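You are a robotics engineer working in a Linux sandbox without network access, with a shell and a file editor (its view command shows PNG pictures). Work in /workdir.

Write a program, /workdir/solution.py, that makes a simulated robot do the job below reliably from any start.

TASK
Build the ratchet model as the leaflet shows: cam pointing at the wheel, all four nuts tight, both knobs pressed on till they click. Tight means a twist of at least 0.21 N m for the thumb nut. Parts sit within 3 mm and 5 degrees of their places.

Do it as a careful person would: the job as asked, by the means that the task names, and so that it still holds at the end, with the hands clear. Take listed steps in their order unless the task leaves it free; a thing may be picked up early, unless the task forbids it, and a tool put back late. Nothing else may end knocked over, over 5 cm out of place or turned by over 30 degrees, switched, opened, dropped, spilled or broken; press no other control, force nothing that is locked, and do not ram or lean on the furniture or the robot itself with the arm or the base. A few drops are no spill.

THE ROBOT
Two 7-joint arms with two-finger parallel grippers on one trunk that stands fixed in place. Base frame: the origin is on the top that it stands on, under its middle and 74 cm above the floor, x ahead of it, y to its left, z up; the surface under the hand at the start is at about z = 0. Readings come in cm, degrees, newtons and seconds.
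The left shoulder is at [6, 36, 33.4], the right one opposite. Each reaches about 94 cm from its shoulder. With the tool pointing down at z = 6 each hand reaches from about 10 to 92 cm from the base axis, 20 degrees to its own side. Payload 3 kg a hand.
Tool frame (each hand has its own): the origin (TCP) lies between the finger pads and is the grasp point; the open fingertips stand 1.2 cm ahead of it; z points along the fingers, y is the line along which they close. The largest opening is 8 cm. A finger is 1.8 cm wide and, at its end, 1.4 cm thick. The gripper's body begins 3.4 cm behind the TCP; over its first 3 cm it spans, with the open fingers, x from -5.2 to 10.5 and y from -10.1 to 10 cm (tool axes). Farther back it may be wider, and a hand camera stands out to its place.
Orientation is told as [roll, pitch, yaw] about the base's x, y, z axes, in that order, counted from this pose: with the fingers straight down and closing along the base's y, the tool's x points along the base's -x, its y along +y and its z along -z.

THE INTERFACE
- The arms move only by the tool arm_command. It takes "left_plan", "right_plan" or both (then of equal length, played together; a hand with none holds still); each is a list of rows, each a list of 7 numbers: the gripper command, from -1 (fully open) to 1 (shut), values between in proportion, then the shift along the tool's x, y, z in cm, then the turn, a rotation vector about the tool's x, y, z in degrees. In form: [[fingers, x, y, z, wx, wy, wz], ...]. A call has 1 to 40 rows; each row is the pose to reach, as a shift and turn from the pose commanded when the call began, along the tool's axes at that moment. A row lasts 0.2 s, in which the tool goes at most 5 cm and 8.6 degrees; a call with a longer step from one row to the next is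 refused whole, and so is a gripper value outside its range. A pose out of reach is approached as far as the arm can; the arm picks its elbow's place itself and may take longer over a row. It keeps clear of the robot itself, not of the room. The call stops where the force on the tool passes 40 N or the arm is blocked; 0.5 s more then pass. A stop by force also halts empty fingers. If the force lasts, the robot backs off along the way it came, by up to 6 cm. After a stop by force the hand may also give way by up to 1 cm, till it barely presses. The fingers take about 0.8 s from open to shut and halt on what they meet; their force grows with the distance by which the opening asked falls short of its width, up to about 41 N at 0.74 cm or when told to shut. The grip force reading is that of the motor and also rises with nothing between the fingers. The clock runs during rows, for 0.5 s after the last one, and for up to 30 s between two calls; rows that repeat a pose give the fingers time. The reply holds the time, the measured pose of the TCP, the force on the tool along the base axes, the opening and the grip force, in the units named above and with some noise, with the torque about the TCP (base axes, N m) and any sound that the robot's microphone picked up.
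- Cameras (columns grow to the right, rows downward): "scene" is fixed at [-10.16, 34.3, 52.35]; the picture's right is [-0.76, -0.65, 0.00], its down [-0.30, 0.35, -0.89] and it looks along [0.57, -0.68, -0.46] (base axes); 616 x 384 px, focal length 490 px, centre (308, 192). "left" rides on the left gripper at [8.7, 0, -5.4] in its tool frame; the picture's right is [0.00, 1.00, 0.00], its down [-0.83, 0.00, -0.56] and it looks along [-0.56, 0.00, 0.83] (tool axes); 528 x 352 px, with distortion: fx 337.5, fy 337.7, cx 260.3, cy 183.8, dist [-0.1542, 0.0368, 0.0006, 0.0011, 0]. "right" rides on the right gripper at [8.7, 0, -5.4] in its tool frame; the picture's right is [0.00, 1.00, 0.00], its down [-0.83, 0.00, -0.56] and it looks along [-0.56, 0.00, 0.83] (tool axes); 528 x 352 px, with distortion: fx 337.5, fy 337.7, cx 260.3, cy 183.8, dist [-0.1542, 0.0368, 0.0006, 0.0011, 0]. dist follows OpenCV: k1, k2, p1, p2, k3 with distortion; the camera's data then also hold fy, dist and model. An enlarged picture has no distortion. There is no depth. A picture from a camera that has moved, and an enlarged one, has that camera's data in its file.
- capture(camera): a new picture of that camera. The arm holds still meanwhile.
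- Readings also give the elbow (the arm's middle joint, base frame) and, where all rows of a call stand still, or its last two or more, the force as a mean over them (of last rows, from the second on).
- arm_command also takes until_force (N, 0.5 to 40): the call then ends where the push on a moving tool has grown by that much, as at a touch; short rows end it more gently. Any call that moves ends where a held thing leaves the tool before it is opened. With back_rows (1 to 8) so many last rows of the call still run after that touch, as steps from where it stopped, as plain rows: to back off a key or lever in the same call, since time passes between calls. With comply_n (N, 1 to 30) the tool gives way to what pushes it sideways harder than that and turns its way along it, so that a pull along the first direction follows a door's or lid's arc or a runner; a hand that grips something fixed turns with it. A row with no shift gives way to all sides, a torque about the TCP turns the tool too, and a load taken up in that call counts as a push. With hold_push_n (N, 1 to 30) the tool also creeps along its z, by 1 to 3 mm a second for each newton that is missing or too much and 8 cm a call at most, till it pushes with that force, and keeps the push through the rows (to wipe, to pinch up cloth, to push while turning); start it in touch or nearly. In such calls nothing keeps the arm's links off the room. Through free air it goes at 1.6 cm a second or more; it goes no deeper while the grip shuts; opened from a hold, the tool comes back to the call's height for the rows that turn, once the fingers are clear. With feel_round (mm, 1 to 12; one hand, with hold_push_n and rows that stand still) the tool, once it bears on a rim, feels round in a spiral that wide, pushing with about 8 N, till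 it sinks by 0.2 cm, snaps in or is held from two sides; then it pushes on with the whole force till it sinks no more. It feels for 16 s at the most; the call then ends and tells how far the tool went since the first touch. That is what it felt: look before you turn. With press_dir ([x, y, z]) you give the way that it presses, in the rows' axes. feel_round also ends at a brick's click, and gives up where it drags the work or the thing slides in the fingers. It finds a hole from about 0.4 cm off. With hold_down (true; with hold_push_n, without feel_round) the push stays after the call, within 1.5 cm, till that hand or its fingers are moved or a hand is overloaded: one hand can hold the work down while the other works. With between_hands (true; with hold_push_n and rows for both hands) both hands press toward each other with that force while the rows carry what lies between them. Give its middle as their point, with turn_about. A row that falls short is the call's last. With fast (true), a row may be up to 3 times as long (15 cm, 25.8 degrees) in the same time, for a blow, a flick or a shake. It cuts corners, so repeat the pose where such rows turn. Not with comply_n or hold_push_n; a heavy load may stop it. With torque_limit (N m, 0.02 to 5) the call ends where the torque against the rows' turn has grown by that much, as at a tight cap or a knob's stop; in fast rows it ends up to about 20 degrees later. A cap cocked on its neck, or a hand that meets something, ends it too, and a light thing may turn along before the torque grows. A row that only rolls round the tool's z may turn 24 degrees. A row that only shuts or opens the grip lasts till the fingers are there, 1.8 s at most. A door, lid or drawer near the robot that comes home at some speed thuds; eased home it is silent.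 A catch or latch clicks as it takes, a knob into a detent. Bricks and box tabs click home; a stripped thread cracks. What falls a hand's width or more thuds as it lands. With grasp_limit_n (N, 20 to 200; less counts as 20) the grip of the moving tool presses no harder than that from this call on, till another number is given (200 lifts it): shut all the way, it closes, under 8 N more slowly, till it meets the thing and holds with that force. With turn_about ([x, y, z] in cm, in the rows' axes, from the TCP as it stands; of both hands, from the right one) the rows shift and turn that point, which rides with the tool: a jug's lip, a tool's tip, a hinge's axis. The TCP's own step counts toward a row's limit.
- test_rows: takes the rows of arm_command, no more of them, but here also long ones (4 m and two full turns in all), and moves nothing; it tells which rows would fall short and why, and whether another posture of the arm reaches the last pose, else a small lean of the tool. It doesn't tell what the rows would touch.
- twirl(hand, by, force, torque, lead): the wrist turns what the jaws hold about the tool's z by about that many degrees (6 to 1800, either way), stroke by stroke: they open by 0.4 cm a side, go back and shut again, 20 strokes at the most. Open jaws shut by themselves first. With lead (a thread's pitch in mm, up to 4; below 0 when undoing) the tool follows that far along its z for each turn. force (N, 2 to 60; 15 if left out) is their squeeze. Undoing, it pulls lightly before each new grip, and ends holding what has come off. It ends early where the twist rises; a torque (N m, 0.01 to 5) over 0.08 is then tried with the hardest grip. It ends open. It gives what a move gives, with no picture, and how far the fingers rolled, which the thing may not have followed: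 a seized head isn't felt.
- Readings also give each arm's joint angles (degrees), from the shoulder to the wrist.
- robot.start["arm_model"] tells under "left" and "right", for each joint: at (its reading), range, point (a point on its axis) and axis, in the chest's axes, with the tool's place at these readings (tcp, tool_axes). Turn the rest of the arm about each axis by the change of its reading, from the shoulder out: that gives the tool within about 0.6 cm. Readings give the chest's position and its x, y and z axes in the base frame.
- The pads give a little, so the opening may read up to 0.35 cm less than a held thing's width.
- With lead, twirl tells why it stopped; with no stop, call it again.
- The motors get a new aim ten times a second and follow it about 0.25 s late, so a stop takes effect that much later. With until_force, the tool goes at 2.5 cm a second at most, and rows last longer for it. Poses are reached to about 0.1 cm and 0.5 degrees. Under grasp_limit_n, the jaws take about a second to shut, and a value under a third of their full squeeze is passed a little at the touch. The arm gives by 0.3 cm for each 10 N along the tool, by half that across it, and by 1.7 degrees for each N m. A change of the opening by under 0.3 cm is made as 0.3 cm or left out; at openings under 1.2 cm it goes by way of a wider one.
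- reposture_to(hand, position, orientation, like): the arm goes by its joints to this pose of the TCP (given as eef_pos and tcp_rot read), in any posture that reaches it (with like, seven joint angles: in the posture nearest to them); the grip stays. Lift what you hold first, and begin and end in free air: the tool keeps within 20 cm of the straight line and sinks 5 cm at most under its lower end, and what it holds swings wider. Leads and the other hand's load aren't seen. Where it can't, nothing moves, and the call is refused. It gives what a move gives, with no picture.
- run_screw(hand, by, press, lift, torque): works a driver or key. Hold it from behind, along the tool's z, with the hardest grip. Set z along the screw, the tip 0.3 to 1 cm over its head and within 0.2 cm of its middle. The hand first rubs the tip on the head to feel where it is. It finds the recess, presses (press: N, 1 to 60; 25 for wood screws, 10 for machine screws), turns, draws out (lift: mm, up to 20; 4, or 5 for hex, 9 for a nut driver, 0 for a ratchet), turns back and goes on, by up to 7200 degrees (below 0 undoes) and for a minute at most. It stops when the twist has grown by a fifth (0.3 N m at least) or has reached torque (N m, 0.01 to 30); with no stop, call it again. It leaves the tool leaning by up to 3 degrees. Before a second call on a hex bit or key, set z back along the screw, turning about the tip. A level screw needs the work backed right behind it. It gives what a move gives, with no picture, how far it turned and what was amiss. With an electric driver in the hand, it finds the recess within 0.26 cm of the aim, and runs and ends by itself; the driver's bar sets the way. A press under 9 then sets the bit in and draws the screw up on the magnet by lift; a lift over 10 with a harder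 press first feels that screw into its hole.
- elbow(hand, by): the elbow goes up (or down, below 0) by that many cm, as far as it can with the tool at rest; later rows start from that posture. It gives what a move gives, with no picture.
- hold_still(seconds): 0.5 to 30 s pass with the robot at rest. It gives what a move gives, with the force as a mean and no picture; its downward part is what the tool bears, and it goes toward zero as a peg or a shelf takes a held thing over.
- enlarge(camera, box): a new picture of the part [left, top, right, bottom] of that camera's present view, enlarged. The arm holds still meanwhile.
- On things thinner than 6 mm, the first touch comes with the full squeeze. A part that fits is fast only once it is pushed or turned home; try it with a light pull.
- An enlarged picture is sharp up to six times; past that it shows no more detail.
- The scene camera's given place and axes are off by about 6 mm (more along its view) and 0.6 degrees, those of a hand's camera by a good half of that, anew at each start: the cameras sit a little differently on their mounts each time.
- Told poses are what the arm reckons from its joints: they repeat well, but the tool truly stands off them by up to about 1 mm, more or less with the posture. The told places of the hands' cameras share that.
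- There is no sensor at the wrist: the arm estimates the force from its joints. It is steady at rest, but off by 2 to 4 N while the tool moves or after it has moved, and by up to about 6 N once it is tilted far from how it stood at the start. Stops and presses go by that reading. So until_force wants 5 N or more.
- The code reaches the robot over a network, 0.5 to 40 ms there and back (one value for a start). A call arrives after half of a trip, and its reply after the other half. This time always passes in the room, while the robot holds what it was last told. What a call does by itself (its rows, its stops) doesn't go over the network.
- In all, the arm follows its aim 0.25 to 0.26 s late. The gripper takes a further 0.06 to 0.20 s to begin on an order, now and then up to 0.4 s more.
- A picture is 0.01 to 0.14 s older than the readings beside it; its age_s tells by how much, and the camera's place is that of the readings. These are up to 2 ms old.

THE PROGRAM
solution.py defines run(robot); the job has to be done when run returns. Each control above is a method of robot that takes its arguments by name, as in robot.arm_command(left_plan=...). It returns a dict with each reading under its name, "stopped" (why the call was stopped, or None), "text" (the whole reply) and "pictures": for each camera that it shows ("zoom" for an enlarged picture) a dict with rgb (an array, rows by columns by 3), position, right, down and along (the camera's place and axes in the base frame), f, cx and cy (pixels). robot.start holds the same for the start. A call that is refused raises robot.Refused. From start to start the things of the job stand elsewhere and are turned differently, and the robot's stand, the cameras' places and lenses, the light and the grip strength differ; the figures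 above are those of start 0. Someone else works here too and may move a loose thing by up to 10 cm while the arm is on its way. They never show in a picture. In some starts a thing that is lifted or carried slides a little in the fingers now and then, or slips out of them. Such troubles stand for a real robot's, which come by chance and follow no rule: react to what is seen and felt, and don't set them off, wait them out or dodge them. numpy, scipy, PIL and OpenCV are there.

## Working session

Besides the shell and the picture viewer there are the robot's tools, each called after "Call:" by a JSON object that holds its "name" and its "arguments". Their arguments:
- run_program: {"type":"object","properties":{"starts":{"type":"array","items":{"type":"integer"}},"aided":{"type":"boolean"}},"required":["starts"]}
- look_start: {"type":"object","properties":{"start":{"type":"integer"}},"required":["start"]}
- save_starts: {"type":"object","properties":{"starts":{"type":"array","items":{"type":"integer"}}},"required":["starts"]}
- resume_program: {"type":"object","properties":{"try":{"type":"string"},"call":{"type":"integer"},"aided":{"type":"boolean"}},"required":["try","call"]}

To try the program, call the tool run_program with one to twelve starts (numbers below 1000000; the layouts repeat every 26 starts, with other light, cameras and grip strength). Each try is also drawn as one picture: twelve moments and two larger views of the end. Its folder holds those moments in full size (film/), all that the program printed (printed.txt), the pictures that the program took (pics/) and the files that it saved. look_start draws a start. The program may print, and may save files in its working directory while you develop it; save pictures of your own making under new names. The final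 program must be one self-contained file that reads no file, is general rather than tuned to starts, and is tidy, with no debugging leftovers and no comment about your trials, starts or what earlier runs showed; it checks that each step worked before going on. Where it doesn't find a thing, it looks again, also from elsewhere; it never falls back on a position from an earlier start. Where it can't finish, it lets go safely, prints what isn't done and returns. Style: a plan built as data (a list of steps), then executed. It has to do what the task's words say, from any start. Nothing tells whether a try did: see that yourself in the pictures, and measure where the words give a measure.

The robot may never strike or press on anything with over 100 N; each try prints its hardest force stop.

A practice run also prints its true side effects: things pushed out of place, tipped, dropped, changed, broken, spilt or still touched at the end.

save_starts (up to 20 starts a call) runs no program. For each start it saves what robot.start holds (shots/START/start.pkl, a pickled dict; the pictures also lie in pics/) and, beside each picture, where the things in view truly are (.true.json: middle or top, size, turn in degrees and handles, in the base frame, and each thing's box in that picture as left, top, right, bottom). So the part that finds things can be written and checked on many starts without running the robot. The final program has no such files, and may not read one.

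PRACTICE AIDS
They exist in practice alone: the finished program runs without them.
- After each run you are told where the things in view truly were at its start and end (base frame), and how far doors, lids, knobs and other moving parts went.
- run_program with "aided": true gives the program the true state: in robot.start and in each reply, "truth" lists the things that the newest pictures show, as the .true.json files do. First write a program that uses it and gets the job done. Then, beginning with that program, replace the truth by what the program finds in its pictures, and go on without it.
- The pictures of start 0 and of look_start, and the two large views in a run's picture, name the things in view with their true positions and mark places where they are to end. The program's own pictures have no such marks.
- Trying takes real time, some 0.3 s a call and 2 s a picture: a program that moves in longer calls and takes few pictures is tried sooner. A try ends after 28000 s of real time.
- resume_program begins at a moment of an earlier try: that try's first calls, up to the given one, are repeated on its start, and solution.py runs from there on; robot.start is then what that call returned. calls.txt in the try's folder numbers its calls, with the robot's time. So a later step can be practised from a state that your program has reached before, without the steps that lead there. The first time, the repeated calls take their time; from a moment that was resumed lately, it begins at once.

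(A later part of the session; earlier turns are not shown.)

View /workdir/v/scenes_a.png

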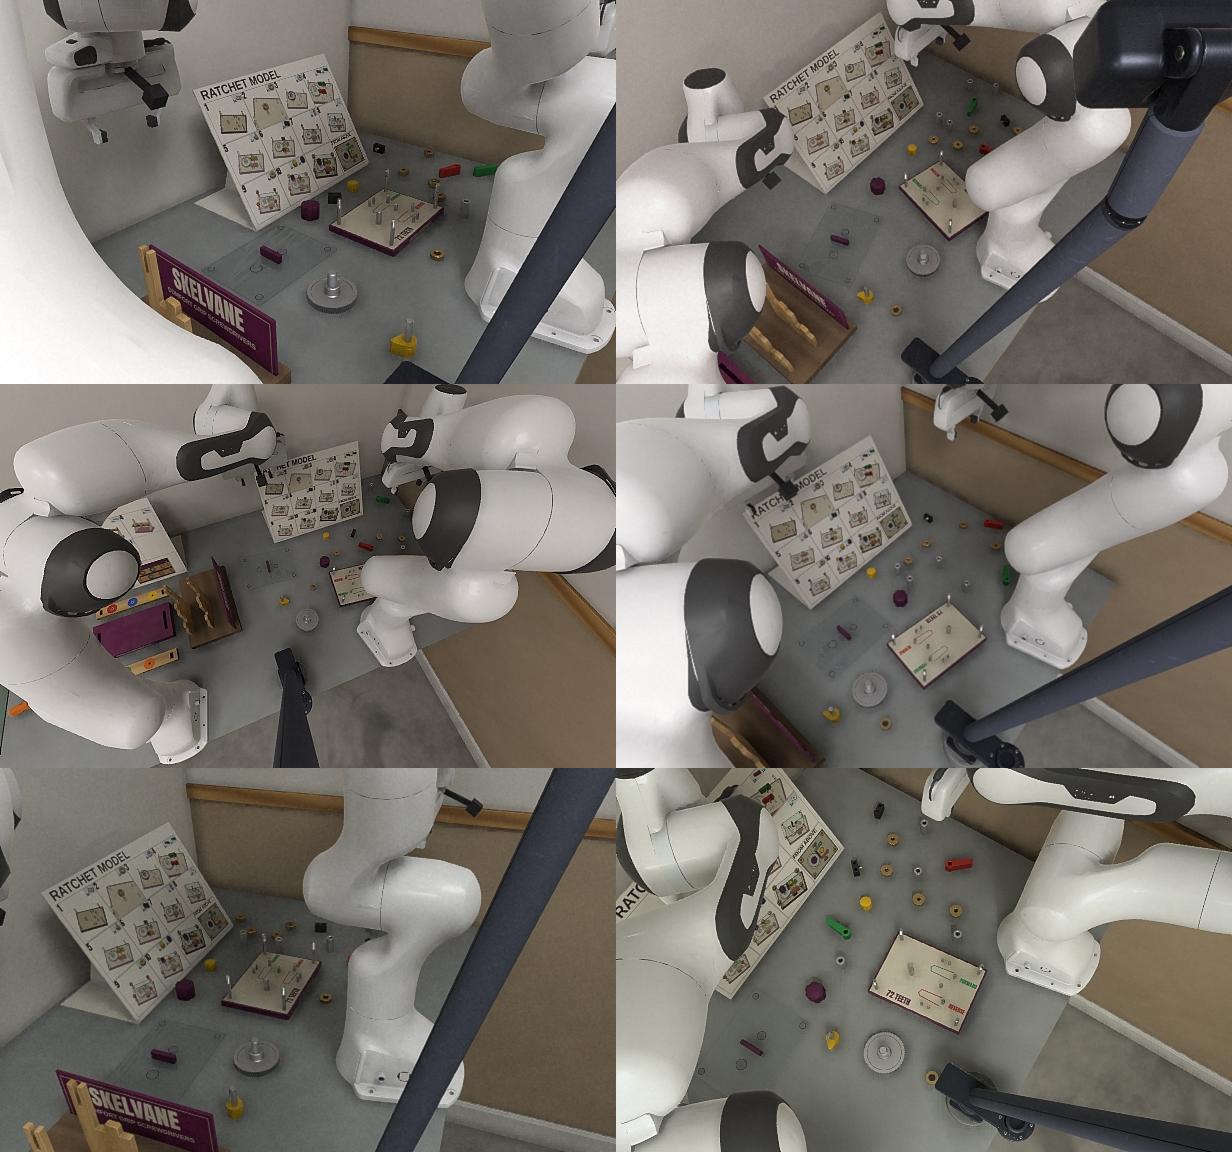

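View /workdir/v/scenes_b.png

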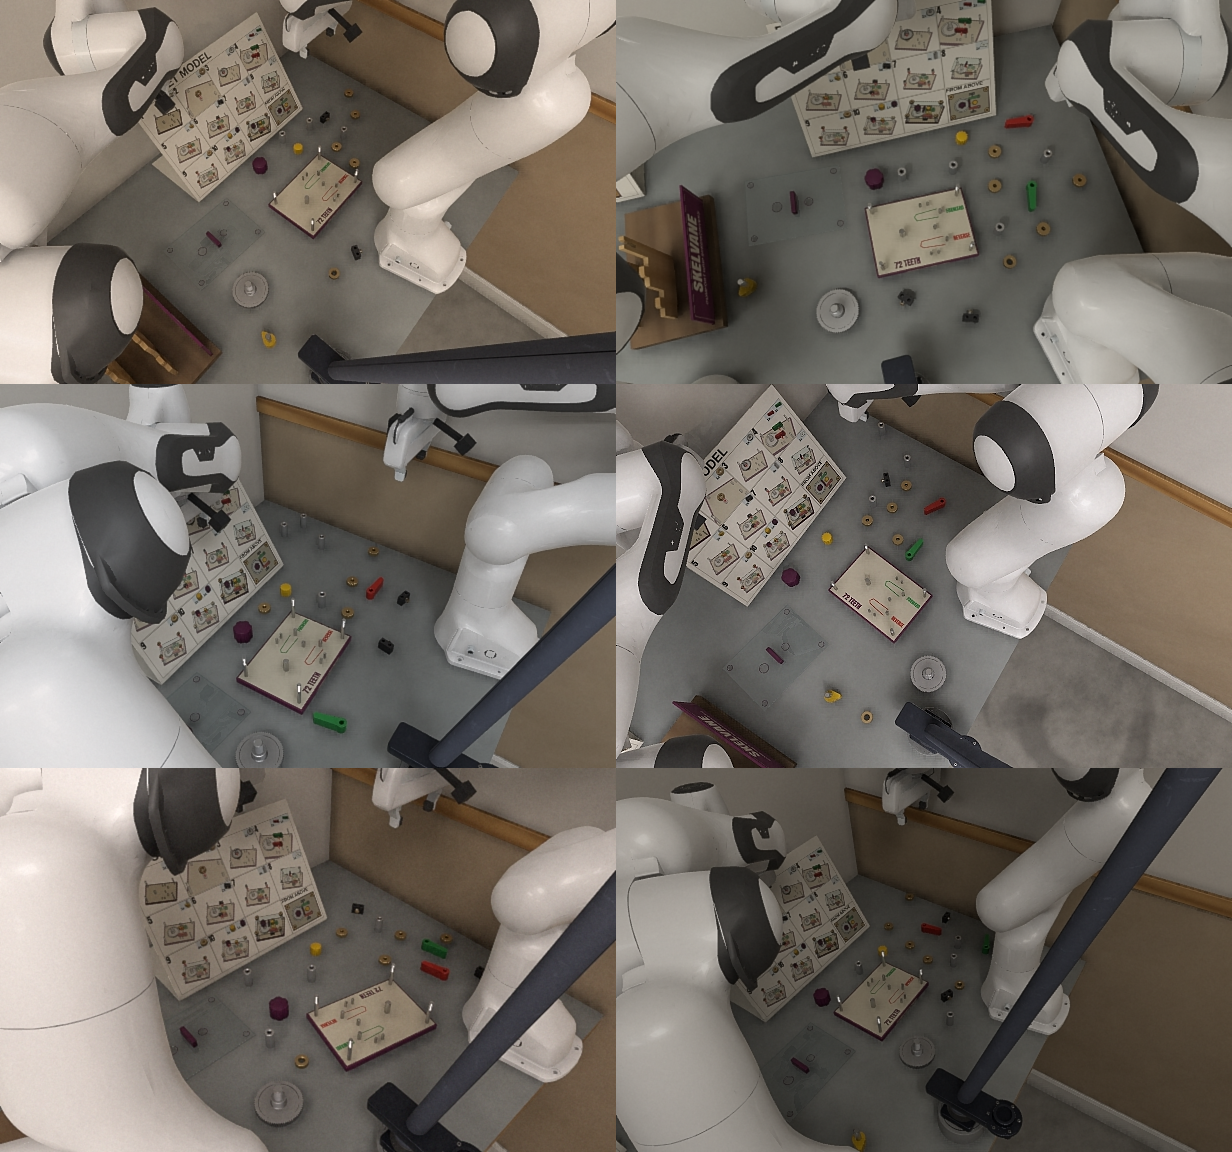

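```bash
cd /workdir; python3 -c "
import json
for s in range(26):
    seen={}
    for c in ('scene','right','left'):
        for t in json.load(open(f'shots/{s}/pics/000_{c}.true.json'))['things']:
            seen[(t['name'],tuple(t['centre']))]=t
    print('---',s,len(seen))
    print('; '.join(f\"{t['name']} {t['centre'][:2]} {t['yaw']:.0f}\" for t in seen.values()))
    if s<26: print('   sizes',sorted({(t['name'][:12],tuple(t['size'])) for t in seen.values()}) if s in (1,2,3,7,13) else '')
"
```

```text
--- 0 16
ratchet model base [33.4, -42.2] -89; wide bronze bush [19.8, -37.3] -49; toothed ratchet wheel [27.8, -16.1] 102; green model pawl [27.2, -77.3] 55; red model pawl [33.8, -71.2] -111; yellow selector cam [12.8, -13.1] -138; black spring block [55.3, -72.3] 177; black spring block [47.4, -42.3] 41; cover spacer [22.4, -54.4] 57; cover spacer [63.8, -71.9] -97; cover spacer [11.2, -66.9] 141; cover spacer [22.0, -73.1] 87; clear model cover [42.5, -17.0] -90; thumb nut [29.7, -57.6] 49; thumb nut [42.6, -64.1] -23; thumb nut [33.8, -63.1] -111
   sizes 
--- 1 16
ratchet model base [26.9, -39.1] -13; wide bronze bush [17.1, -7.4] 21; toothed ratchet wheel [20.2, -21.3] -66; green model pawl [40.4, -70.6] -73; red model pawl [26.5, -59.3] 6; yellow selector cam [24.7, -5.3] -147; black spring block [29.8, -71.7] 155; cover spacer [44.9, -60.1] -53; cover spacer [38.7, -80.4] -79; cover spacer [40.7, -59.5] -35; cover spacer [45.9, -77.0] 61; clear model cover [39.6, -12.6] -71; thumb nut [41.6, -53.2] -100; thumb nut [34.9, -55.8] 79; thumb nut [34.8, -63.5] -102; thumb nut [24.6, -70.9] -88
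   sizes [('black spring', (3.0, 2.2, 2.2)), ('clear model ', (20.6, 14.6, 2.3)), ('cover spacer', (1.8, 1.8, 3.8)), ('green model ', (6.4, 2.0, 2.2)), ('ratchet mode', (21.0, 15.0, 7.3)), ('red model pa', (6.4, 2.0, 2.2)), ('thumb nut', (2.8, 2.8, 1.5)), ('toothed ratc', (8.4, 8.4, 5.0)), ('wide bronze ', (2.6, 2.6, 1.0)), ('yellow selec', (3.7, 2.6, 5.8))]
--- 2 16
ratchet model base [22.5, -36.0] 83; wide bronze bush [27.8, -18.7] 30; toothed ratchet wheel [16.4, -11.6] 52; green model pawl [56.8, -65.0] 47; red model pawl [36.5, -45.9] -133; yellow selector cam [25.9, -6.3] 65; black spring block [44.9, -43.7] 135; cover spacer [45.3, -70.4] 12; cover spacer [29.4, -58.3] -65; cover spacer [65.3, -63.2] 17; clear model cover [42.3, -5.2] -96; thumb nut [38.3, -33.2] 87; thumb nut [39.0, -53.5] -110; thumb nut [34.6, -61.7] -4; big purple knob [35.9, -26.8] 83; small yellow knob [47.7, -32.6] 116
   sizes [('big purple k', (4.0, 4.0, 3.2)), ('black spring', (3.0, 2.2, 2.2)), ('clear model ', (20.6, 14.6, 2.3)), ('cover spacer', (1.8, 1.8, 3.8)), ('green model ', (6.4, 2.0, 2.2)), ('ratchet mode', (21.0, 15.0, 7.3)), ('red model pa', (6.4, 2.0, 2.2)), ('small yellow', (2.6, 2.6, 2.2)), ('thumb nut', (2.8, 2.8, 1.5)), ('toothed ratc', (8.4, 8.4, 5.0)), ('wide bronze ', (2.6, 2.6, 1.0)), ('yellow selec', (3.7, 2.6, 5.8))]
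--- 3 16
ratchet model base [20.2, -15.2] 79; wide bronze bush [16.4, 7.9] -19; toothed ratchet wheel [24.5, 4.6] -82; green model pawl [18.3, -44.6] 122; red model pawl [32.4, -59.4] 23; yellow selector cam [26.8, 14.3] -147; black spring block [50.5, -47.8] 176; cover spacer [24.5, -33.4] 79; cover spacer [37.4, -24.4] 142; cover spacer [35.7, -35.2] -161; cover spacer [43.1, -25.5] 43; clear model cover [40.0, -1.6] -93; thumb nut [43.5, -30.5] -13; thumb nut [43.7, -39.3] -18; thumb nut [26.8, -52.1] -127; thumb nut [39.8, -53.1] -118
   sizes [('black spring', (3.0, 2.2, 2.2)), ('clear model ', (20.6, 14.6, 2.3)), ('cover spacer', (1.8, 1.8, 3.8)), ('green model ', (6.4, 2.0, 2.2)), ('ratchet mode', (21.0, 15.0, 7.3)), ('red model pa', (6.4, 2.0, 2.2)), ('thumb nut', (2.8, 2.8, 1.5)), ('toothed ratc', (8.4, 8.4, 5.0)), ('wide bronze ', (2.6, 2.6, 1.0)), ('yellow selec', (3.7, 2.6, 5.8))]
--- 4 16
ratchet model base [32.5, -52.0] -90; wide bronze bush [20.2, -50.5] -37; toothed ratchet wheel [26.4, -29.3] -162; green model pawl [14.0, -56.1] -18; red model pawl [17.2, -67.0] -139; yellow selector cam [24.9, -17.5] 125; black spring block [30.6, -78.5] 15; black spring block [16.1, -74.2] -32; cover spacer [36.7, -65.3] -30; cover spacer [17.3, -80.8] -102; cover spacer [46.3, -65.7] -147; cover spacer [25.3, -69.6] -145; clear model cover [42.0, -23.5] -89; thumb nut [39.6, -70.8] -134; thumb nut [52.4, -76.5] -79; thumb nut [46.6, -70.8] 132
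   sizes 
--- 5 16
ratchet model base [19.7, -15.9] -173; wide bronze bush [8.7, 0.5] 148; toothed ratchet wheel [19.4, 1.4] 130; green model pawl [42.5, -15.9] 175; red model pawl [28.1, -43.1] 41; yellow selector cam [29.6, 4.9] -69; black spring block [47.2, -30.1] -46; black spring block [51.5, -45.1] 101; cover spacer [19.5, -27.4] -64; cover spacer [39.6, -46.7] 59; cover spacer [37.2, -9.5] -109; cover spacer [34.4, -35.6] -15; clear model cover [42.7, 14.7] -89; thumb nut [31.3, -30.8] 89; thumb nut [41.2, -33.1] 139; thumb nut [22.9, -32.8] -138
   sizes 
--- 6 16
ratchet model base [30.6, -32.1] -89; wide bronze bush [13.6, -18.0] 12; toothed ratchet wheel [26.0, -2.5] -85; yellow selector cam [15.4, 3.0] 174; black spring block [12.5, -25.6] -33; black spring block [44.8, -54.1] -91; cover spacer [49.3, -40.1] -38; cover spacer [37.0, -52.3] 155; cover spacer [46.5, -48.6] -125; clear model cover [41.5, -5.8] -93; thumb nut [28.6, -46.3] -105; thumb nut [35.8, -47.6] -137; thumb nut [38.9, -60.6] 134; thumb nut [45.6, -66.4] -56; big purple knob [47.8, -29.1] 131; small yellow knob [43.7, -40.3] 113
   sizes 
--- 7 16
ratchet model base [30.5, -10.0] -91; wide bronze bush [20.0, -26.0] 1; toothed ratchet wheel [18.9, 9.6] -116; green model pawl [32.1, -34.5] -17; red model pawl [49.4, -37.2] -95; yellow selector cam [27.6, 26.4] -44; black spring block [17.6, -3.6] -136; black spring block [11.6, -15.3] 71; cover spacer [39.8, -40.1] -46; cover spacer [42.2, -20.1] -131; cover spacer [43.3, -9.1] -157; cover spacer [26.8, -25.6] -16; clear model cover [43.0, 14.5] -94; thumb nut [43.9, -30.0] -27; thumb nut [24.8, -34.6] -146; thumb nut [36.3, -27.6] 66
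   sizes [('black spring', (3.0, 2.2, 2.2)), ('clear model ', (20.6, 14.6, 2.3)), ('cover spacer', (1.8, 1.8, 3.8)), ('green model ', (6.4, 2.0, 2.2)), ('ratchet mode', (21.0, 15.0, 7.3)), ('red model pa', (6.4, 2.0, 2.2)), ('thumb nut', (2.8, 2.8, 1.5)), ('toothed ratc', (8.4, 8.4, 5.0)), ('wide bronze ', (2.6, 2.6, 1.0)), ('yellow selec', (3.7, 2.6, 5.8))]
--- 8 16
ratchet model base [32.9, -9.8] -86; toothed ratchet wheel [26.4, 10.9] 77; green model pawl [19.6, -1.1] -166; red model pawl [29.0, -36.9] 89; black spring block [19.0, -23.0] -9; black spring block [21.6, -37.4] -100; cover spacer [58.9, -42.5] 153; cover spacer [48.0, -43.5] -60; cover spacer [56.8, -48.5] 101; cover spacer [36.9, -26.0] -52; clear model cover [41.2, 14.5] -94; thumb nut [46.6, -17.4] -130; thumb nut [30.4, -26.5] 165; thumb nut [34.6, -35.9] -41; thumb nut [35.6, -48.6] -152; big purple knob [45.9, -8.9] -52
   sizes 
--- 9 16
ratchet model base [27.1, -20.8] 173; wide bronze bush [13.6, 5.0] -83; toothed ratchet wheel [6.9, -10.5] 9; green model pawl [26.0, -35.0] 83; red model pawl [28.0, -47.9] -117; yellow selector cam [22.6, 5.2] 34; black spring block [43.3, -47.7] 134; cover spacer [41.1, -55.2] 2; cover spacer [52.6, -60.1] 110; cover spacer [42.1, -40.3] 157; clear model cover [39.5, 4.9] -100; thumb nut [31.1, -35.0] -24; thumb nut [40.7, -35.3] 171; thumb nut [37.3, -41.8] 113; thumb nut [37.6, -49.2] 31; big purple knob [47.9, -12.4] -96
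   sizes 
--- 10 16
ratchet model base [22.4, -16.1] 77; wide bronze bush [24.4, 0.3] 171; toothed ratchet wheel [20.5, 8.9] 114; green model pawl [27.4, -42.8] 7; red model pawl [22.9, -37.1] -164; black spring block [15.3, -44.3] -3; black spring block [49.7, -40.6] -147; cover spacer [47.5, -4.8] 37; cover spacer [31.6, 2.0] -172; cover spacer [39.4, -15.7] -42; cover spacer [41.4, -39.2] -135; clear model cover [42.5, 13.0] -90; thumb nut [32.5, -31.6] -81; thumb nut [45.8, -31.2] -87; thumb nut [35.9, -40.9] -83; thumb nut [27.9, -48.1] 51
   sizes 
--- 11 16
ratchet model base [32.5, -17.0] -90; wide bronze bush [18.1, -31.5] -69; toothed ratchet wheel [16.4, -8.5] -53; green model pawl [18.9, -48.9] 111; red model pawl [35.7, -45.9] 12; yellow selector cam [14.5, 15.2] -45; black spring block [34.3, -53.0] -86; black spring block [18.5, -26.1] -112; cover spacer [14.2, -19.8] 128; cover spacer [23.3, -37.4] 91; cover spacer [43.6, -21.6] -67; cover spacer [25.9, -44.4] -167; clear model cover [36.4, 8.8] -92; thumb nut [30.0, -34.7] -118; thumb nut [47.4, -40.4] -60; thumb nut [37.4, -37.0] -110
   sizes 
--- 12 16
ratchet model base [29.7, -31.0] -98; wide bronze bush [8.0, -16.8] -163; toothed ratchet wheel [26.2, -3.1] 8; green model pawl [47.7, -54.5] -1; red model pawl [25.7, -63.6] -94; yellow selector cam [28.5, 5.6] -55; black spring block [22.0, -54.1] -157; black spring block [41.1, -56.7] -80; cover spacer [36.7, -48.1] 165; cover spacer [33.3, -64.3] 163; cover spacer [27.5, -49.2] 4; cover spacer [52.8, -62.2] -163; clear model cover [42.8, -4.6] -89; thumb nut [42.5, -47.7] -98; thumb nut [36.2, -54.4] 152; thumb nut [27.3, -53.8] -113
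   sizes 
--- 13 16
ratchet model base [30.9, -40.0] 22; wide bronze bush [28.3, -4.7] 44; toothed ratchet wheel [27.3, -17.7] -106; green model pawl [14.0, -63.4] -28; red model pawl [15.5, -75.2] -95; yellow selector cam [14.4, -16.3] -24; black spring block [53.0, -72.8] 136; black spring block [12.2, -51.6] 54; cover spacer [49.7, -29.4] -15; cover spacer [39.2, -61.5] -103; cover spacer [26.5, -59.1] 79; cover spacer [41.5, -57.6] -109; clear model cover [42.1, -13.0] -86; thumb nut [31.6, -55.8] 96; thumb nut [44.9, -61.9] -173; thumb nut [31.3, -63.6] -70
   sizes [('black spring', (3.0, 2.2, 2.2)), ('clear model ', (20.6, 14.6, 2.3)), ('cover spacer', (1.8, 1.8, 3.8)), ('green model ', (6.4, 2.0, 2.2)), ('ratchet mode', (21.0, 15.0, 7.3)), ('red model pa', (6.4, 2.0, 2.2)), ('thumb nut', (2.8, 2.8, 1.5)), ('toothed ratc', (8.4, 8.4, 5.0)), ('wide bronze ', (2.6, 2.6, 1.0)), ('yellow selec', (3.7, 2.6, 5.8))]
--- 14 16
ratchet model base [32.5, -12.0] -90; wide bronze bush [15.3, 9.9] 101; toothed ratchet wheel [28.1, 11.6] -106; green model pawl [24.8, -35.9] -141; red model pawl [17.4, -25.7] 135; yellow selector cam [12.2, 16.3] 31; black spring block [40.9, -49.9] 171; black spring block [14.5, -47.3] 143; cover spacer [20.6, -10.0] -155; cover spacer [49.7, -38.1] -86; cover spacer [42.6, -43.8] 21; cover spacer [59.9, -47.3] -76; clear model cover [42.5, 13.0] -90; thumb nut [41.8, -26.9] -159; thumb nut [38.0, -34.4] -84; thumb nut [32.1, -26.7] -118
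   sizes 
--- 15 16
ratchet model base [24.9, -9.9] 5; wide bronze bush [39.2, -0.2] 16; toothed ratchet wheel [12.5, 9.7] 4; green model pawl [21.1, -38.9] 108; red model pawl [17.5, -26.9] 132; yellow selector cam [25.1, 5.9] -66; black spring block [46.1, -16.9] 89; black spring block [46.5, -48.7] -73; cover spacer [25.3, -28.5] -144; cover spacer [48.8, -36.4] -67; cover spacer [22.4, -47.7] -175; cover spacer [32.4, -22.8] -37; clear model cover [39.3, 16.7] -95; thumb nut [37.7, -27.6] -139; thumb nut [46.7, -31.6] 122; thumb nut [39.8, -39.2] 42
   sizes 
--- 16 16
ratchet model base [32.7, -6.3] -91; wide bronze bush [11.3, -10.9] -131; toothed ratchet wheel [14.0, 10.9] -30; green model pawl [28.2, -25.4] 68; red model pawl [42.6, -24.3] -114; yellow selector cam [29.3, 15.7] 117; black spring block [50.7, -43.4] 8; black spring block [15.4, -26.9] -112; cover spacer [22.3, -20.6] 63; cover spacer [42.9, -48.6] -63; cover spacer [59.2, -44.1] -133; cover spacer [47.1, -35.3] 18; clear model cover [45.8, 20.9] 2; thumb nut [35.5, -23.8] 33; thumb nut [36.1, -30.9] 125; thumb nut [38.3, -36.9] -73
   sizes 
--- 17 16
ratchet model base [32.5, -42.0] -90; wide bronze bush [24.0, -28.0] -7; toothed ratchet wheel [21.8, -19.0] 119; green model pawl [36.4, -78.7] 7; red model pawl [15.1, -65.9] -5; yellow selector cam [20.1, -4.8] -83; black spring block [46.9, -52.9] 4; cover spacer [27.8, -56.6] -82; cover spacer [61.3, -70.5] -132; cover spacer [20.4, -61.0] 130; cover spacer [38.4, -57.3] 103; clear model cover [42.7, -17.4] -98; thumb nut [44.2, -57.5] -174; thumb nut [29.9, -63.6] -50; thumb nut [36.7, -72.5] 81; thumb nut [28.5, -74.1] 67
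   sizes 
--- 18 16
ratchet model base [30.0, -36.8] -93; wide bronze bush [14.5, -44.4] 23; toothed ratchet wheel [7.9, -11.6] -177; green model pawl [47.7, -66.5] -148; red model pawl [16.7, -61.7] 126; yellow selector cam [18.8, -10.3] 123; black spring block [16.6, -26.6] 122; black spring block [15.4, -71.1] 12; cover spacer [26.8, -68.7] 34; cover spacer [36.9, -61.2] 91; cover spacer [22.4, -54.5] 112; cover spacer [42.9, -60.5] -152; clear model cover [34.1, -6.6] -98; thumb nut [38.0, -54.5] -42; thumb nut [31.3, -57.0] 49; thumb nut [35.9, -71.4] -77
   sizes 
--- 19 16
ratchet model base [19.1, -3.6] -177; wide bronze bush [25.7, 12.4] -133; toothed ratchet wheel [16.0, 13.6] 115; green model pawl [21.0, -18.9] 82; red model pawl [30.4, -44.5] 3; yellow selector cam [26.4, 21.3] -108; black spring block [41.8, -27.0] -90; black spring block [47.1, -36.8] -161; cover spacer [43.6, -12.3] 91; cover spacer [60.3, -40.1] -75; cover spacer [10.2, -18.7] 74; cover spacer [31.8, -17.7] -160; clear model cover [43.4, 13.6] -87; thumb nut [26.8, -29.4] -100; thumb nut [36.4, -31.2] -86; thumb nut [36.8, -42.6] 96
   sizes 
--- 20 16
ratchet model base [25.4, -44.9] 93; wide bronze bush [37.8, -34.0] -38; toothed ratchet wheel [7.2, -21.3] -145; green model pawl [30.1, -76.9] 73; red model pawl [47.2, -73.8] 51; yellow selector cam [21.8, -14.4] 40; black spring block [24.7, -81.2] -43; black spring block [38.2, -51.9] -37; cover spacer [54.7, -73.4] 34; cover spacer [20.1, -69.6] -147; cover spacer [50.0, -64.7] -16; cover spacer [48.4, -56.2] -135; clear model cover [42.6, -14.9] -89; thumb nut [38.4, -46.4] -158; thumb nut [36.2, -61.6] -80; thumb nut [26.4, -67.6] -144
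   sizes 
--- 21 16
ratchet model base [31.0, -42.9] -89; wide bronze bush [26.7, -25.1] -84; toothed ratchet wheel [17.4, -18.3] -89; green model pawl [26.9, -76.2] -74; red model pawl [24.6, -65.0] 54; yellow selector cam [24.5, -8.9] 69; black spring block [11.3, -49.2] 43; black spring block [44.8, -71.0] -151; cover spacer [56.0, -72.7] -37; cover spacer [11.3, -58.8] 134; cover spacer [41.2, -79.2] -93; cover spacer [65.2, -75.1] 69; clear model cover [42.6, -17.2] -93; thumb nut [42.4, -46.9] 21; thumb nut [36.8, -61.3] 43; thumb nut [44.6, -65.5] 46
   sizes 
--- 22 16
ratchet model base [34.9, -12.0] -93; wide bronze bush [12.2, -5.7] -155; toothed ratchet wheel [13.2, 18.7] -144; green model pawl [44.8, -44.7] -78; red model pawl [23.8, -27.7] 21; yellow selector cam [26.2, 16.4] 168; black spring block [15.4, -16.0] -122; black spring block [22.0, -13.5] -25; cover spacer [49.7, -46.8] 180; cover spacer [57.1, -41.3] 3; cover spacer [38.3, -28.2] -49; cover spacer [44.2, -37.4] 9; clear model cover [43.8, 14.2] -90; thumb nut [31.8, -32.4] -101; thumb nut [44.9, -32.8] -89; thumb nut [37.2, -41.0] -57
   sizes 
--- 23 16
ratchet model base [32.5, -12.0] -90; wide bronze bush [19.5, -14.5] 49; toothed ratchet wheel [14.4, 9.9] 3; green model pawl [35.3, -28.8] -149; red model pawl [21.7, -39.2] 26; yellow selector cam [22.8, 16.3] -88; black spring block [21.2, -21.9] -142; black spring block [10.7, -15.1] 26; cover spacer [48.7, -35.0] 120; cover spacer [46.2, -17.6] -14; cover spacer [34.0, -38.2] -27; cover spacer [27.3, -49.5] 136; clear model cover [42.1, 13.9] -100; thumb nut [45.6, -27.0] -112; thumb nut [38.5, -37.7] -85; thumb nut [21.7, -28.3] -23
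   sizes 
--- 24 16
ratchet model base [25.2, -12.9] 1; wide bronze bush [47.0, -27.2] 96; toothed ratchet wheel [14.7, 3.4] -101; green model pawl [28.6, -26.0] 161; red model pawl [64.9, -52.3] 103; yellow selector cam [22.9, 13.0] 19; black spring block [19.3, -44.3] -75; black spring block [36.7, -27.6] 63; cover spacer [38.6, -59.5] -102; cover spacer [44.8, -42.9] 151; cover spacer [31.7, -49.4] -153; cover spacer [44.2, -46.9] -146; clear model cover [43.3, 8.8] -174; thumb nut [41.3, -33.4] -90; thumb nut [30.3, -44.5] -134; thumb nut [36.8, -46.0] -104
   sizes 
--- 25 16
ratchet model base [32.6, -40.4] -90; wide bronze bush [15.4, -14.5] -166; toothed ratchet wheel [23.1, -18.1] 84; green model pawl [11.4, -73.3] 18; red model pawl [10.2, -61.8] -145; yellow selector cam [22.3, -7.8] -78; black spring block [23.6, -63.5] -165; black spring block [20.4, -55.9] -46; cover spacer [46.8, -39.6] 38; cover spacer [42.4, -79.5] 20; cover spacer [17.2, -41.2] 51; cover spacer [35.1, -56.4] -84; clear model cover [39.0, -13.6] -102; thumb nut [28.1, -56.1] 81; thumb nut [32.1, -65.3] 152; thumb nut [47.6, -69.7] -51
   sizes 
```

```bash
cd /workdir; cat > solution.py <<'E'
import time
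def run(robot):
    boxes=[[190,50,380,235],[205,85,305,150],[265,70,365,135],[215,125,315,190],[275,100,375,165],[235,165,335,230],[295,135,395,200],[325,185,450,260],[195,220,340,310]]
    for b in boxes:
        t=time.time()
        r=robot.enlarge(camera='scene',box=b)
        p=r['pictures']['zoom']
        print({k:(v if k!='rgb' else v.shape) for k,v in p.items()}, r['clock'], time.time()-t)
    print(r['text'])
    print([m for m in dir(robot) if not m.startswith('_')])
E
```

```text
(no output)
```

Call:
{"name": "run_program", "arguments": {"starts": [0], "aided": true}}

```text
start 0: the program crashed; ended at 0 s after 1 calls; force stops 0; side effects: none; picture: runs/004_start0/film.png
truly, at the start (base frame, cm): ratchet model base middle [33.4, -42.2, 3.7], turned -89.0 degrees; wide bronze bush middle [19.8, -37.3, 0.5], turned -49.0 degrees; toothed ratchet wheel middle [27.8, -16.1, 2.5], turned 102.0 degrees; green model pawl middle [27.2, -77.3, 1.1], turned 55.0 degrees; red model pawl middle [33.8, -71.2, 1.1], turned -111.0 degrees; yellow selector cam middle [12.8, -13.1, 2.9], turned -138.0 degrees; black spring block middle [55.3, -72.3, 1.1], turned 177.0 degrees; black spring block middle [47.4, -42.3, 1.1], turned 41.0 degrees; cover spacer middle [22.4, -54.4, 1.9], turned 57.0 degrees; cover spacer middle [63.8, -71.9, 1.9], turned -97.0 degrees; cover spacer middle [11.2, -66.9, 1.9], turned 141.0 degrees; cover spacer middle [22.0, -73.1, 1.9], turned 87.0 degrees; clear model cover middle [42.5, -17.0, 1.2], turned -90.0 degrees; thumb nut middle [29.7, -57.6, 0.8], turned 49.0 degrees; thumb nut middle [42.6, -64.1, 0.8], turned -23.0 degrees; thumb nut middle [33.8, -63.1, 0.8], turned -111.0 degrees
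truly, at the end (base frame, cm): ratchet model base middle [33.4, -42.2, 3.7], turned -89.0 degrees; wide bronze bush middle [19.8, -37.3, 0.5], turned -49.0 degrees; toothed ratchet wheel middle [27.8, -16.1, 2.5], turned 102.0 degrees; green model pawl middle [27.2, -77.3, 1.1], turned 55.0 degrees; red model pawl middle [33.8, -71.2, 1.1], turned -111.0 degrees; yellow selector cam middle [12.8, -13.1, 2.9], turned -138.0 degrees; black spring block middle [55.3, -72.3, 1.1], turned 177.0 degrees; black spring block middle [47.4, -42.3, 1.1], turned 41.0 degrees; cover spacer middle [22.4, -54.4, 1.9], turned 57.0 degrees; cover spacer middle [63.8, -71.9, 1.9], turned -97.0 degrees; cover spacer middle [11.2, -66.9, 1.9], turned 141.0 degrees; cover spacer middle [22.0, -73.1, 1.9], turned 87.0 degrees; clear model cover middle [42.5, -17.0, 1.2], turned -90.0 degrees; thumb nut middle [29.7, -57.6, 0.8], turned 49.0 degrees; thumb nut middle [42.6, -64.1, 0.8], turned -23.0 degrees; thumb nut middle [33.8, -63.1, 0.8], turned -111.0 degrees
Traceback (most recent call last):
  File "solution.py", line 8, in run
    print({k:(v if k!='rgb' else v.shape) for k,v in p.items()}, r['clock'], time.time()-t)
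                                                                 ~^^^^^^^^^
KeyError: 'clock'
```

```bash
cd /workdir; cat > solution.py <<'E'
import time
def run(robot):
    boxes=[[190,50,380,235],[205,85,305,150],[265,70,365,135],[215,125,315,190],[275,100,375,165],[235,165,335,230],[295,135,395,200],[325,185,450,260],[195,220,340,310]]
    for b in boxes:
        t=time.time()
        r=robot.enlarge(camera='scene',box=b)
        p=r['pictures']['zoom']
        print({k:(v if k!='rgb' else v.shape) for k,v in p.items()}, time.time()-t)
    print(r['text'], r.keys())
    print([m for m in dir(robot) if not m.startswith('_')])
E
```

```text
(no output)
```

Call:
{"name": "run_program", "arguments": {"starts": [0], "aided": true}}

```text
start 0: the program ran to its end; ended at 0 s after 9 calls; force stops 0; side effects: none; picture: runs/005_start0/film.png
truly, at the start (base frame, cm): ratchet model base middle [33.4, -42.2, 3.7], turned -89.0 degrees; wide bronze bush middle [19.8, -37.3, 0.5], turned -49.0 degrees; toothed ratchet wheel middle [27.8, -16.1, 2.5], turned 102.0 degrees; green model pawl middle [27.2, -77.3, 1.1], turned 55.0 degrees; red model pawl middle [33.8, -71.2, 1.1], turned -111.0 degrees; yellow selector cam middle [12.8, -13.1, 2.9], turned -138.0 degrees; black spring block middle [55.3, -72.3, 1.1], turned 177.0 degrees; black spring block middle [47.4, -42.3, 1.1], turned 41.0 degrees; cover spacer middle [22.4, -54.4, 1.9], turned 57.0 degrees; cover spacer middle [63.8, -71.9, 1.9], turned -97.0 degrees; cover spacer middle [11.2, -66.9, 1.9], turned 141.0 degrees; cover spacer middle [22.0, -73.1, 1.9], turned 87.0 degrees; clear model cover middle [42.5, -17.0, 1.2], turned -90.0 degrees; thumb nut middle [29.7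, -57.6, 0.8], turned 49.0 degrees; thumb nut middle [42.6, -64.1, 0.8], turned -23.0 degrees; thumb nut middle [33.8, -63.1, 0.8], turned -111.0 degrees
truly, at the end (base frame, cm): ratchet model base middle [33.4, -42.2, 3.7], turned -89.0 degrees; wide bronze bush middle [19.8, -37.3, 0.5], turned -49.0 degrees; toothed ratchet wheel middle [27.8, -16.1, 2.5], turned 102.0 degrees; green model pawl middle [27.2, -77.3, 1.1], turned 55.0 degrees; red model pawl middle [33.8, -71.2, 1.1], turned -111.0 degrees; yellow selector cam middle [12.8, -13.1, 2.9], turned -138.0 degrees; black spring block middle [55.3, -72.3, 1.1], turned 177.0 degrees; black spring block middle [47.4, -42.3, 1.1], turned 41.0 degrees; cover spacer middle [22.4, -54.4, 1.9], turned 57.0 degrees; cover spacer middle [63.8, -71.9, 1.9], turned -97.0 degrees; cover spacer middle [11.2, -66.9, 1.9], turned 141.0 degrees; cover spacer middle [22.0, -73.1, 1.9], turned 87.0 degrees; clear model cover middle [42.5, -17.0, 1.2], turned -90.0 degrees; thumb nut middle [29.7, -57.6, 0.8], turned 49.0 degrees; thumb nut middle [42.6, -64.1, 0.8], turned -23.0 degrees; thumb nut middle [33.8, -63.1, 0.8], turned -111.0 degrees
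32, -0.6762, -0.4628]), 'f': 1016.7, 'cx': 355.7, 'cy': 294.7, 'age_s': 0.097, 'rgb': (384, 616, 3)} 0.3195192813873291
{'position': array([-10.16,  34.3 ,  52.35]), 'right': array([-0.7628, -0.6466,  0.    ]), 'down': array([-0.2992,  0.3531, -0.8865]), 'along': array([ 0.5732, -0.6762, -0.4628]), 'f': 2893.6, 'cx': 621.1, 'cy': 632.1, 'age_s': 0.104, 'rgb': (384, 616, 3)} 0.24489998817443848
{'position': array([-10.16,  34.3 ,  52.35]), 'right': array([-0.7628, -0.6466,  0.    ]), 'down': array([-0.2992,  0.3531, -0.8865]), 'along': array([ 0.5732, -0.6762, -0.4628]), 'f': 2893.6, 'cx': 266.6, 'cy': 720.7, 'age_s': 0.087, 'rgb': (384, 616, 3)} 0.24497461318969727
{'position': array([-10.16,  34.3 ,  52.35]), 'right': array([-0.7628, -0.6466,  0.    ]), 'down': array([-0.2992,  0.3531, -0.8865]), 'along': array([ 0.5732, -0.6762, -0.4628]), 'f': 2893.6, 'cx': 562.0, 'cy': 395.8, 'age_s': 0.094, 'rgb': (384, 616, 3)} 0.23366045951843262
{'position': array([-10.16,  34.3 ,  52.35]), 'right': array([-0.7628, -0.6466,  0.    ]), 'down': array([-0.2992,  0.3531, -0.8865]), 'along': array([ 0.5732, -0.6762, -0.4628]), 'f': 2893.6, 'cx': 207.6, 'cy': 543.5, 'age_s': 0.101, 'rgb': (384, 616, 3)} 0.23877549171447754
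{'position': array([-10.16,  34.3 ,  52.35]), 'right': array([-0.7628, -0.6466,  0.    ]), 'down': array([-0.2992,  0.3531, -0.8865]), 'along': array([ 0.5732, -0.6762, -0.4628]), 'f': 2893.6, 'cx': 443.9, 'cy': 159.5, 'age_s': 0.107, 'rgb': (384, 616, 3)} 0.2718851566314697
{'position': array([-10.16,  34.3 ,  52.35]), 'right': array([-0.7628, -0.6466,  0.    ]), 'down': array([-0.2992,  0.3531, -0.8865]), 'along': array([ 0.5732, -0.6762, -0.4628]), 'f': 2893.6, 'cx': 89.4, 'cy': 336.7, 'age_s': 0.104, 'rgb': (384, 616, 3)} 0.2528214454650879
{'position': array([-10.16,  34.3 ,  52.35]), 'right': array([-0.7628, -0.6466,  0.    ]), 'down': array([-0.2992,  0.3531, -0.8865]), 'along': array([ 0.5732, -0.6762, -0.4628]), 'f': 2413.8, 'cx': -83.8, 'cy': 41.7, 'age_s': 0.087, 'rgb': (384, 616, 3)} 0.2529759407043457
{'position': array([-10.16,  34.3 ,  52.35]), 'right': array([-0.7628, -0.6466,  0.    ]), 'down': array([-0.2992,  0.3531, -0.8865]), 'along': array([ 0.5732, -0.6762, -0.4628]), 'f': 2080.8, 'cx': 480.1, 'cy': -118.1, 'age_s': 0.094, 'rgb': (384, 616, 3)} 0.26657891273498535
4.25 times; it has an f, cx and cy of its own dict_keys(['stopped', 'text', '4.25 times; it has an f, cx and cy of its own', 'truth', 'pictures'])
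['Refused', 'start']
```

```bash
cd /workdir; ls runs/005_start0 runs/005_start0/*/; cat runs/005_start0/calls.txt; python3 -c "
import cv2,numpy as np,glob
f=sorted(glob.glob('runs/005_start0/pics/*zoom*.png'));print(f)
ims=[cv2.imread(x) for x in f]
cv2.imwrite('v/a.png',np.vstack([np.hstack(ims[1:3]),np.hstack(ims[3:5]),np.hstack(ims[5:7])]))
cv2.imwrite('v/b.png',np.hstack(ims[7:9]))
"
```

```text
runs/005_start0:
calls.txt
film
film.png
pics
printed.txt
solution.py

runs/005_start0/film/:
00_0s.png
01_0s.png
02_0s.png
03_0s.png
04_0s.png
05_0s.png
06_0s.png
07_0s.png
08_0s.png
09_0s.png
10_0s.png
11_0s.png

runs/005_start0/pics/:
000_left.json
000_left.png
000_right.json
000_right.png
000_scene.json
000_scene.png
001_zoom.json
001_zoom.png
002_zoom.json
002_zoom.png
003_zoom.json
003_zoom.png
004_zoom.json
004_zoom.png
005_zoom.json
005_zoom.png
006_zoom.json
006_zoom.png
007_zoom.json
007_zoom.png
008_zoom.json
008_zoom.png
009_zoom.json
009_zoom.png
1 0.1 s enlarge
2 0.1 s enlarge
3 0.1 s enlarge
4 0.2 s enlarge
5 0.2 s enlarge
6 0.3 s enlarge
7 0.3 s enlarge
8 0.3 s enlarge
9 0.4 s enlarge
['runs/005_start0/pics/001_zoom.png', 'runs/005_start0/pics/002_zoom.png', 'runs/005_start0/pics/003_zoom.png', 'runs/005_start0/pics/004_zoom.png', 'runs/005_start0/pics/005_zoom.png', 'runs/005_start0/pics/006_zoom.png', 'runs/005_start0/pics/007_zoom.png', 'runs/005_start0/pics/008_zoom.png', 'runs/005_start0/pics/009_zoom.png']
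```

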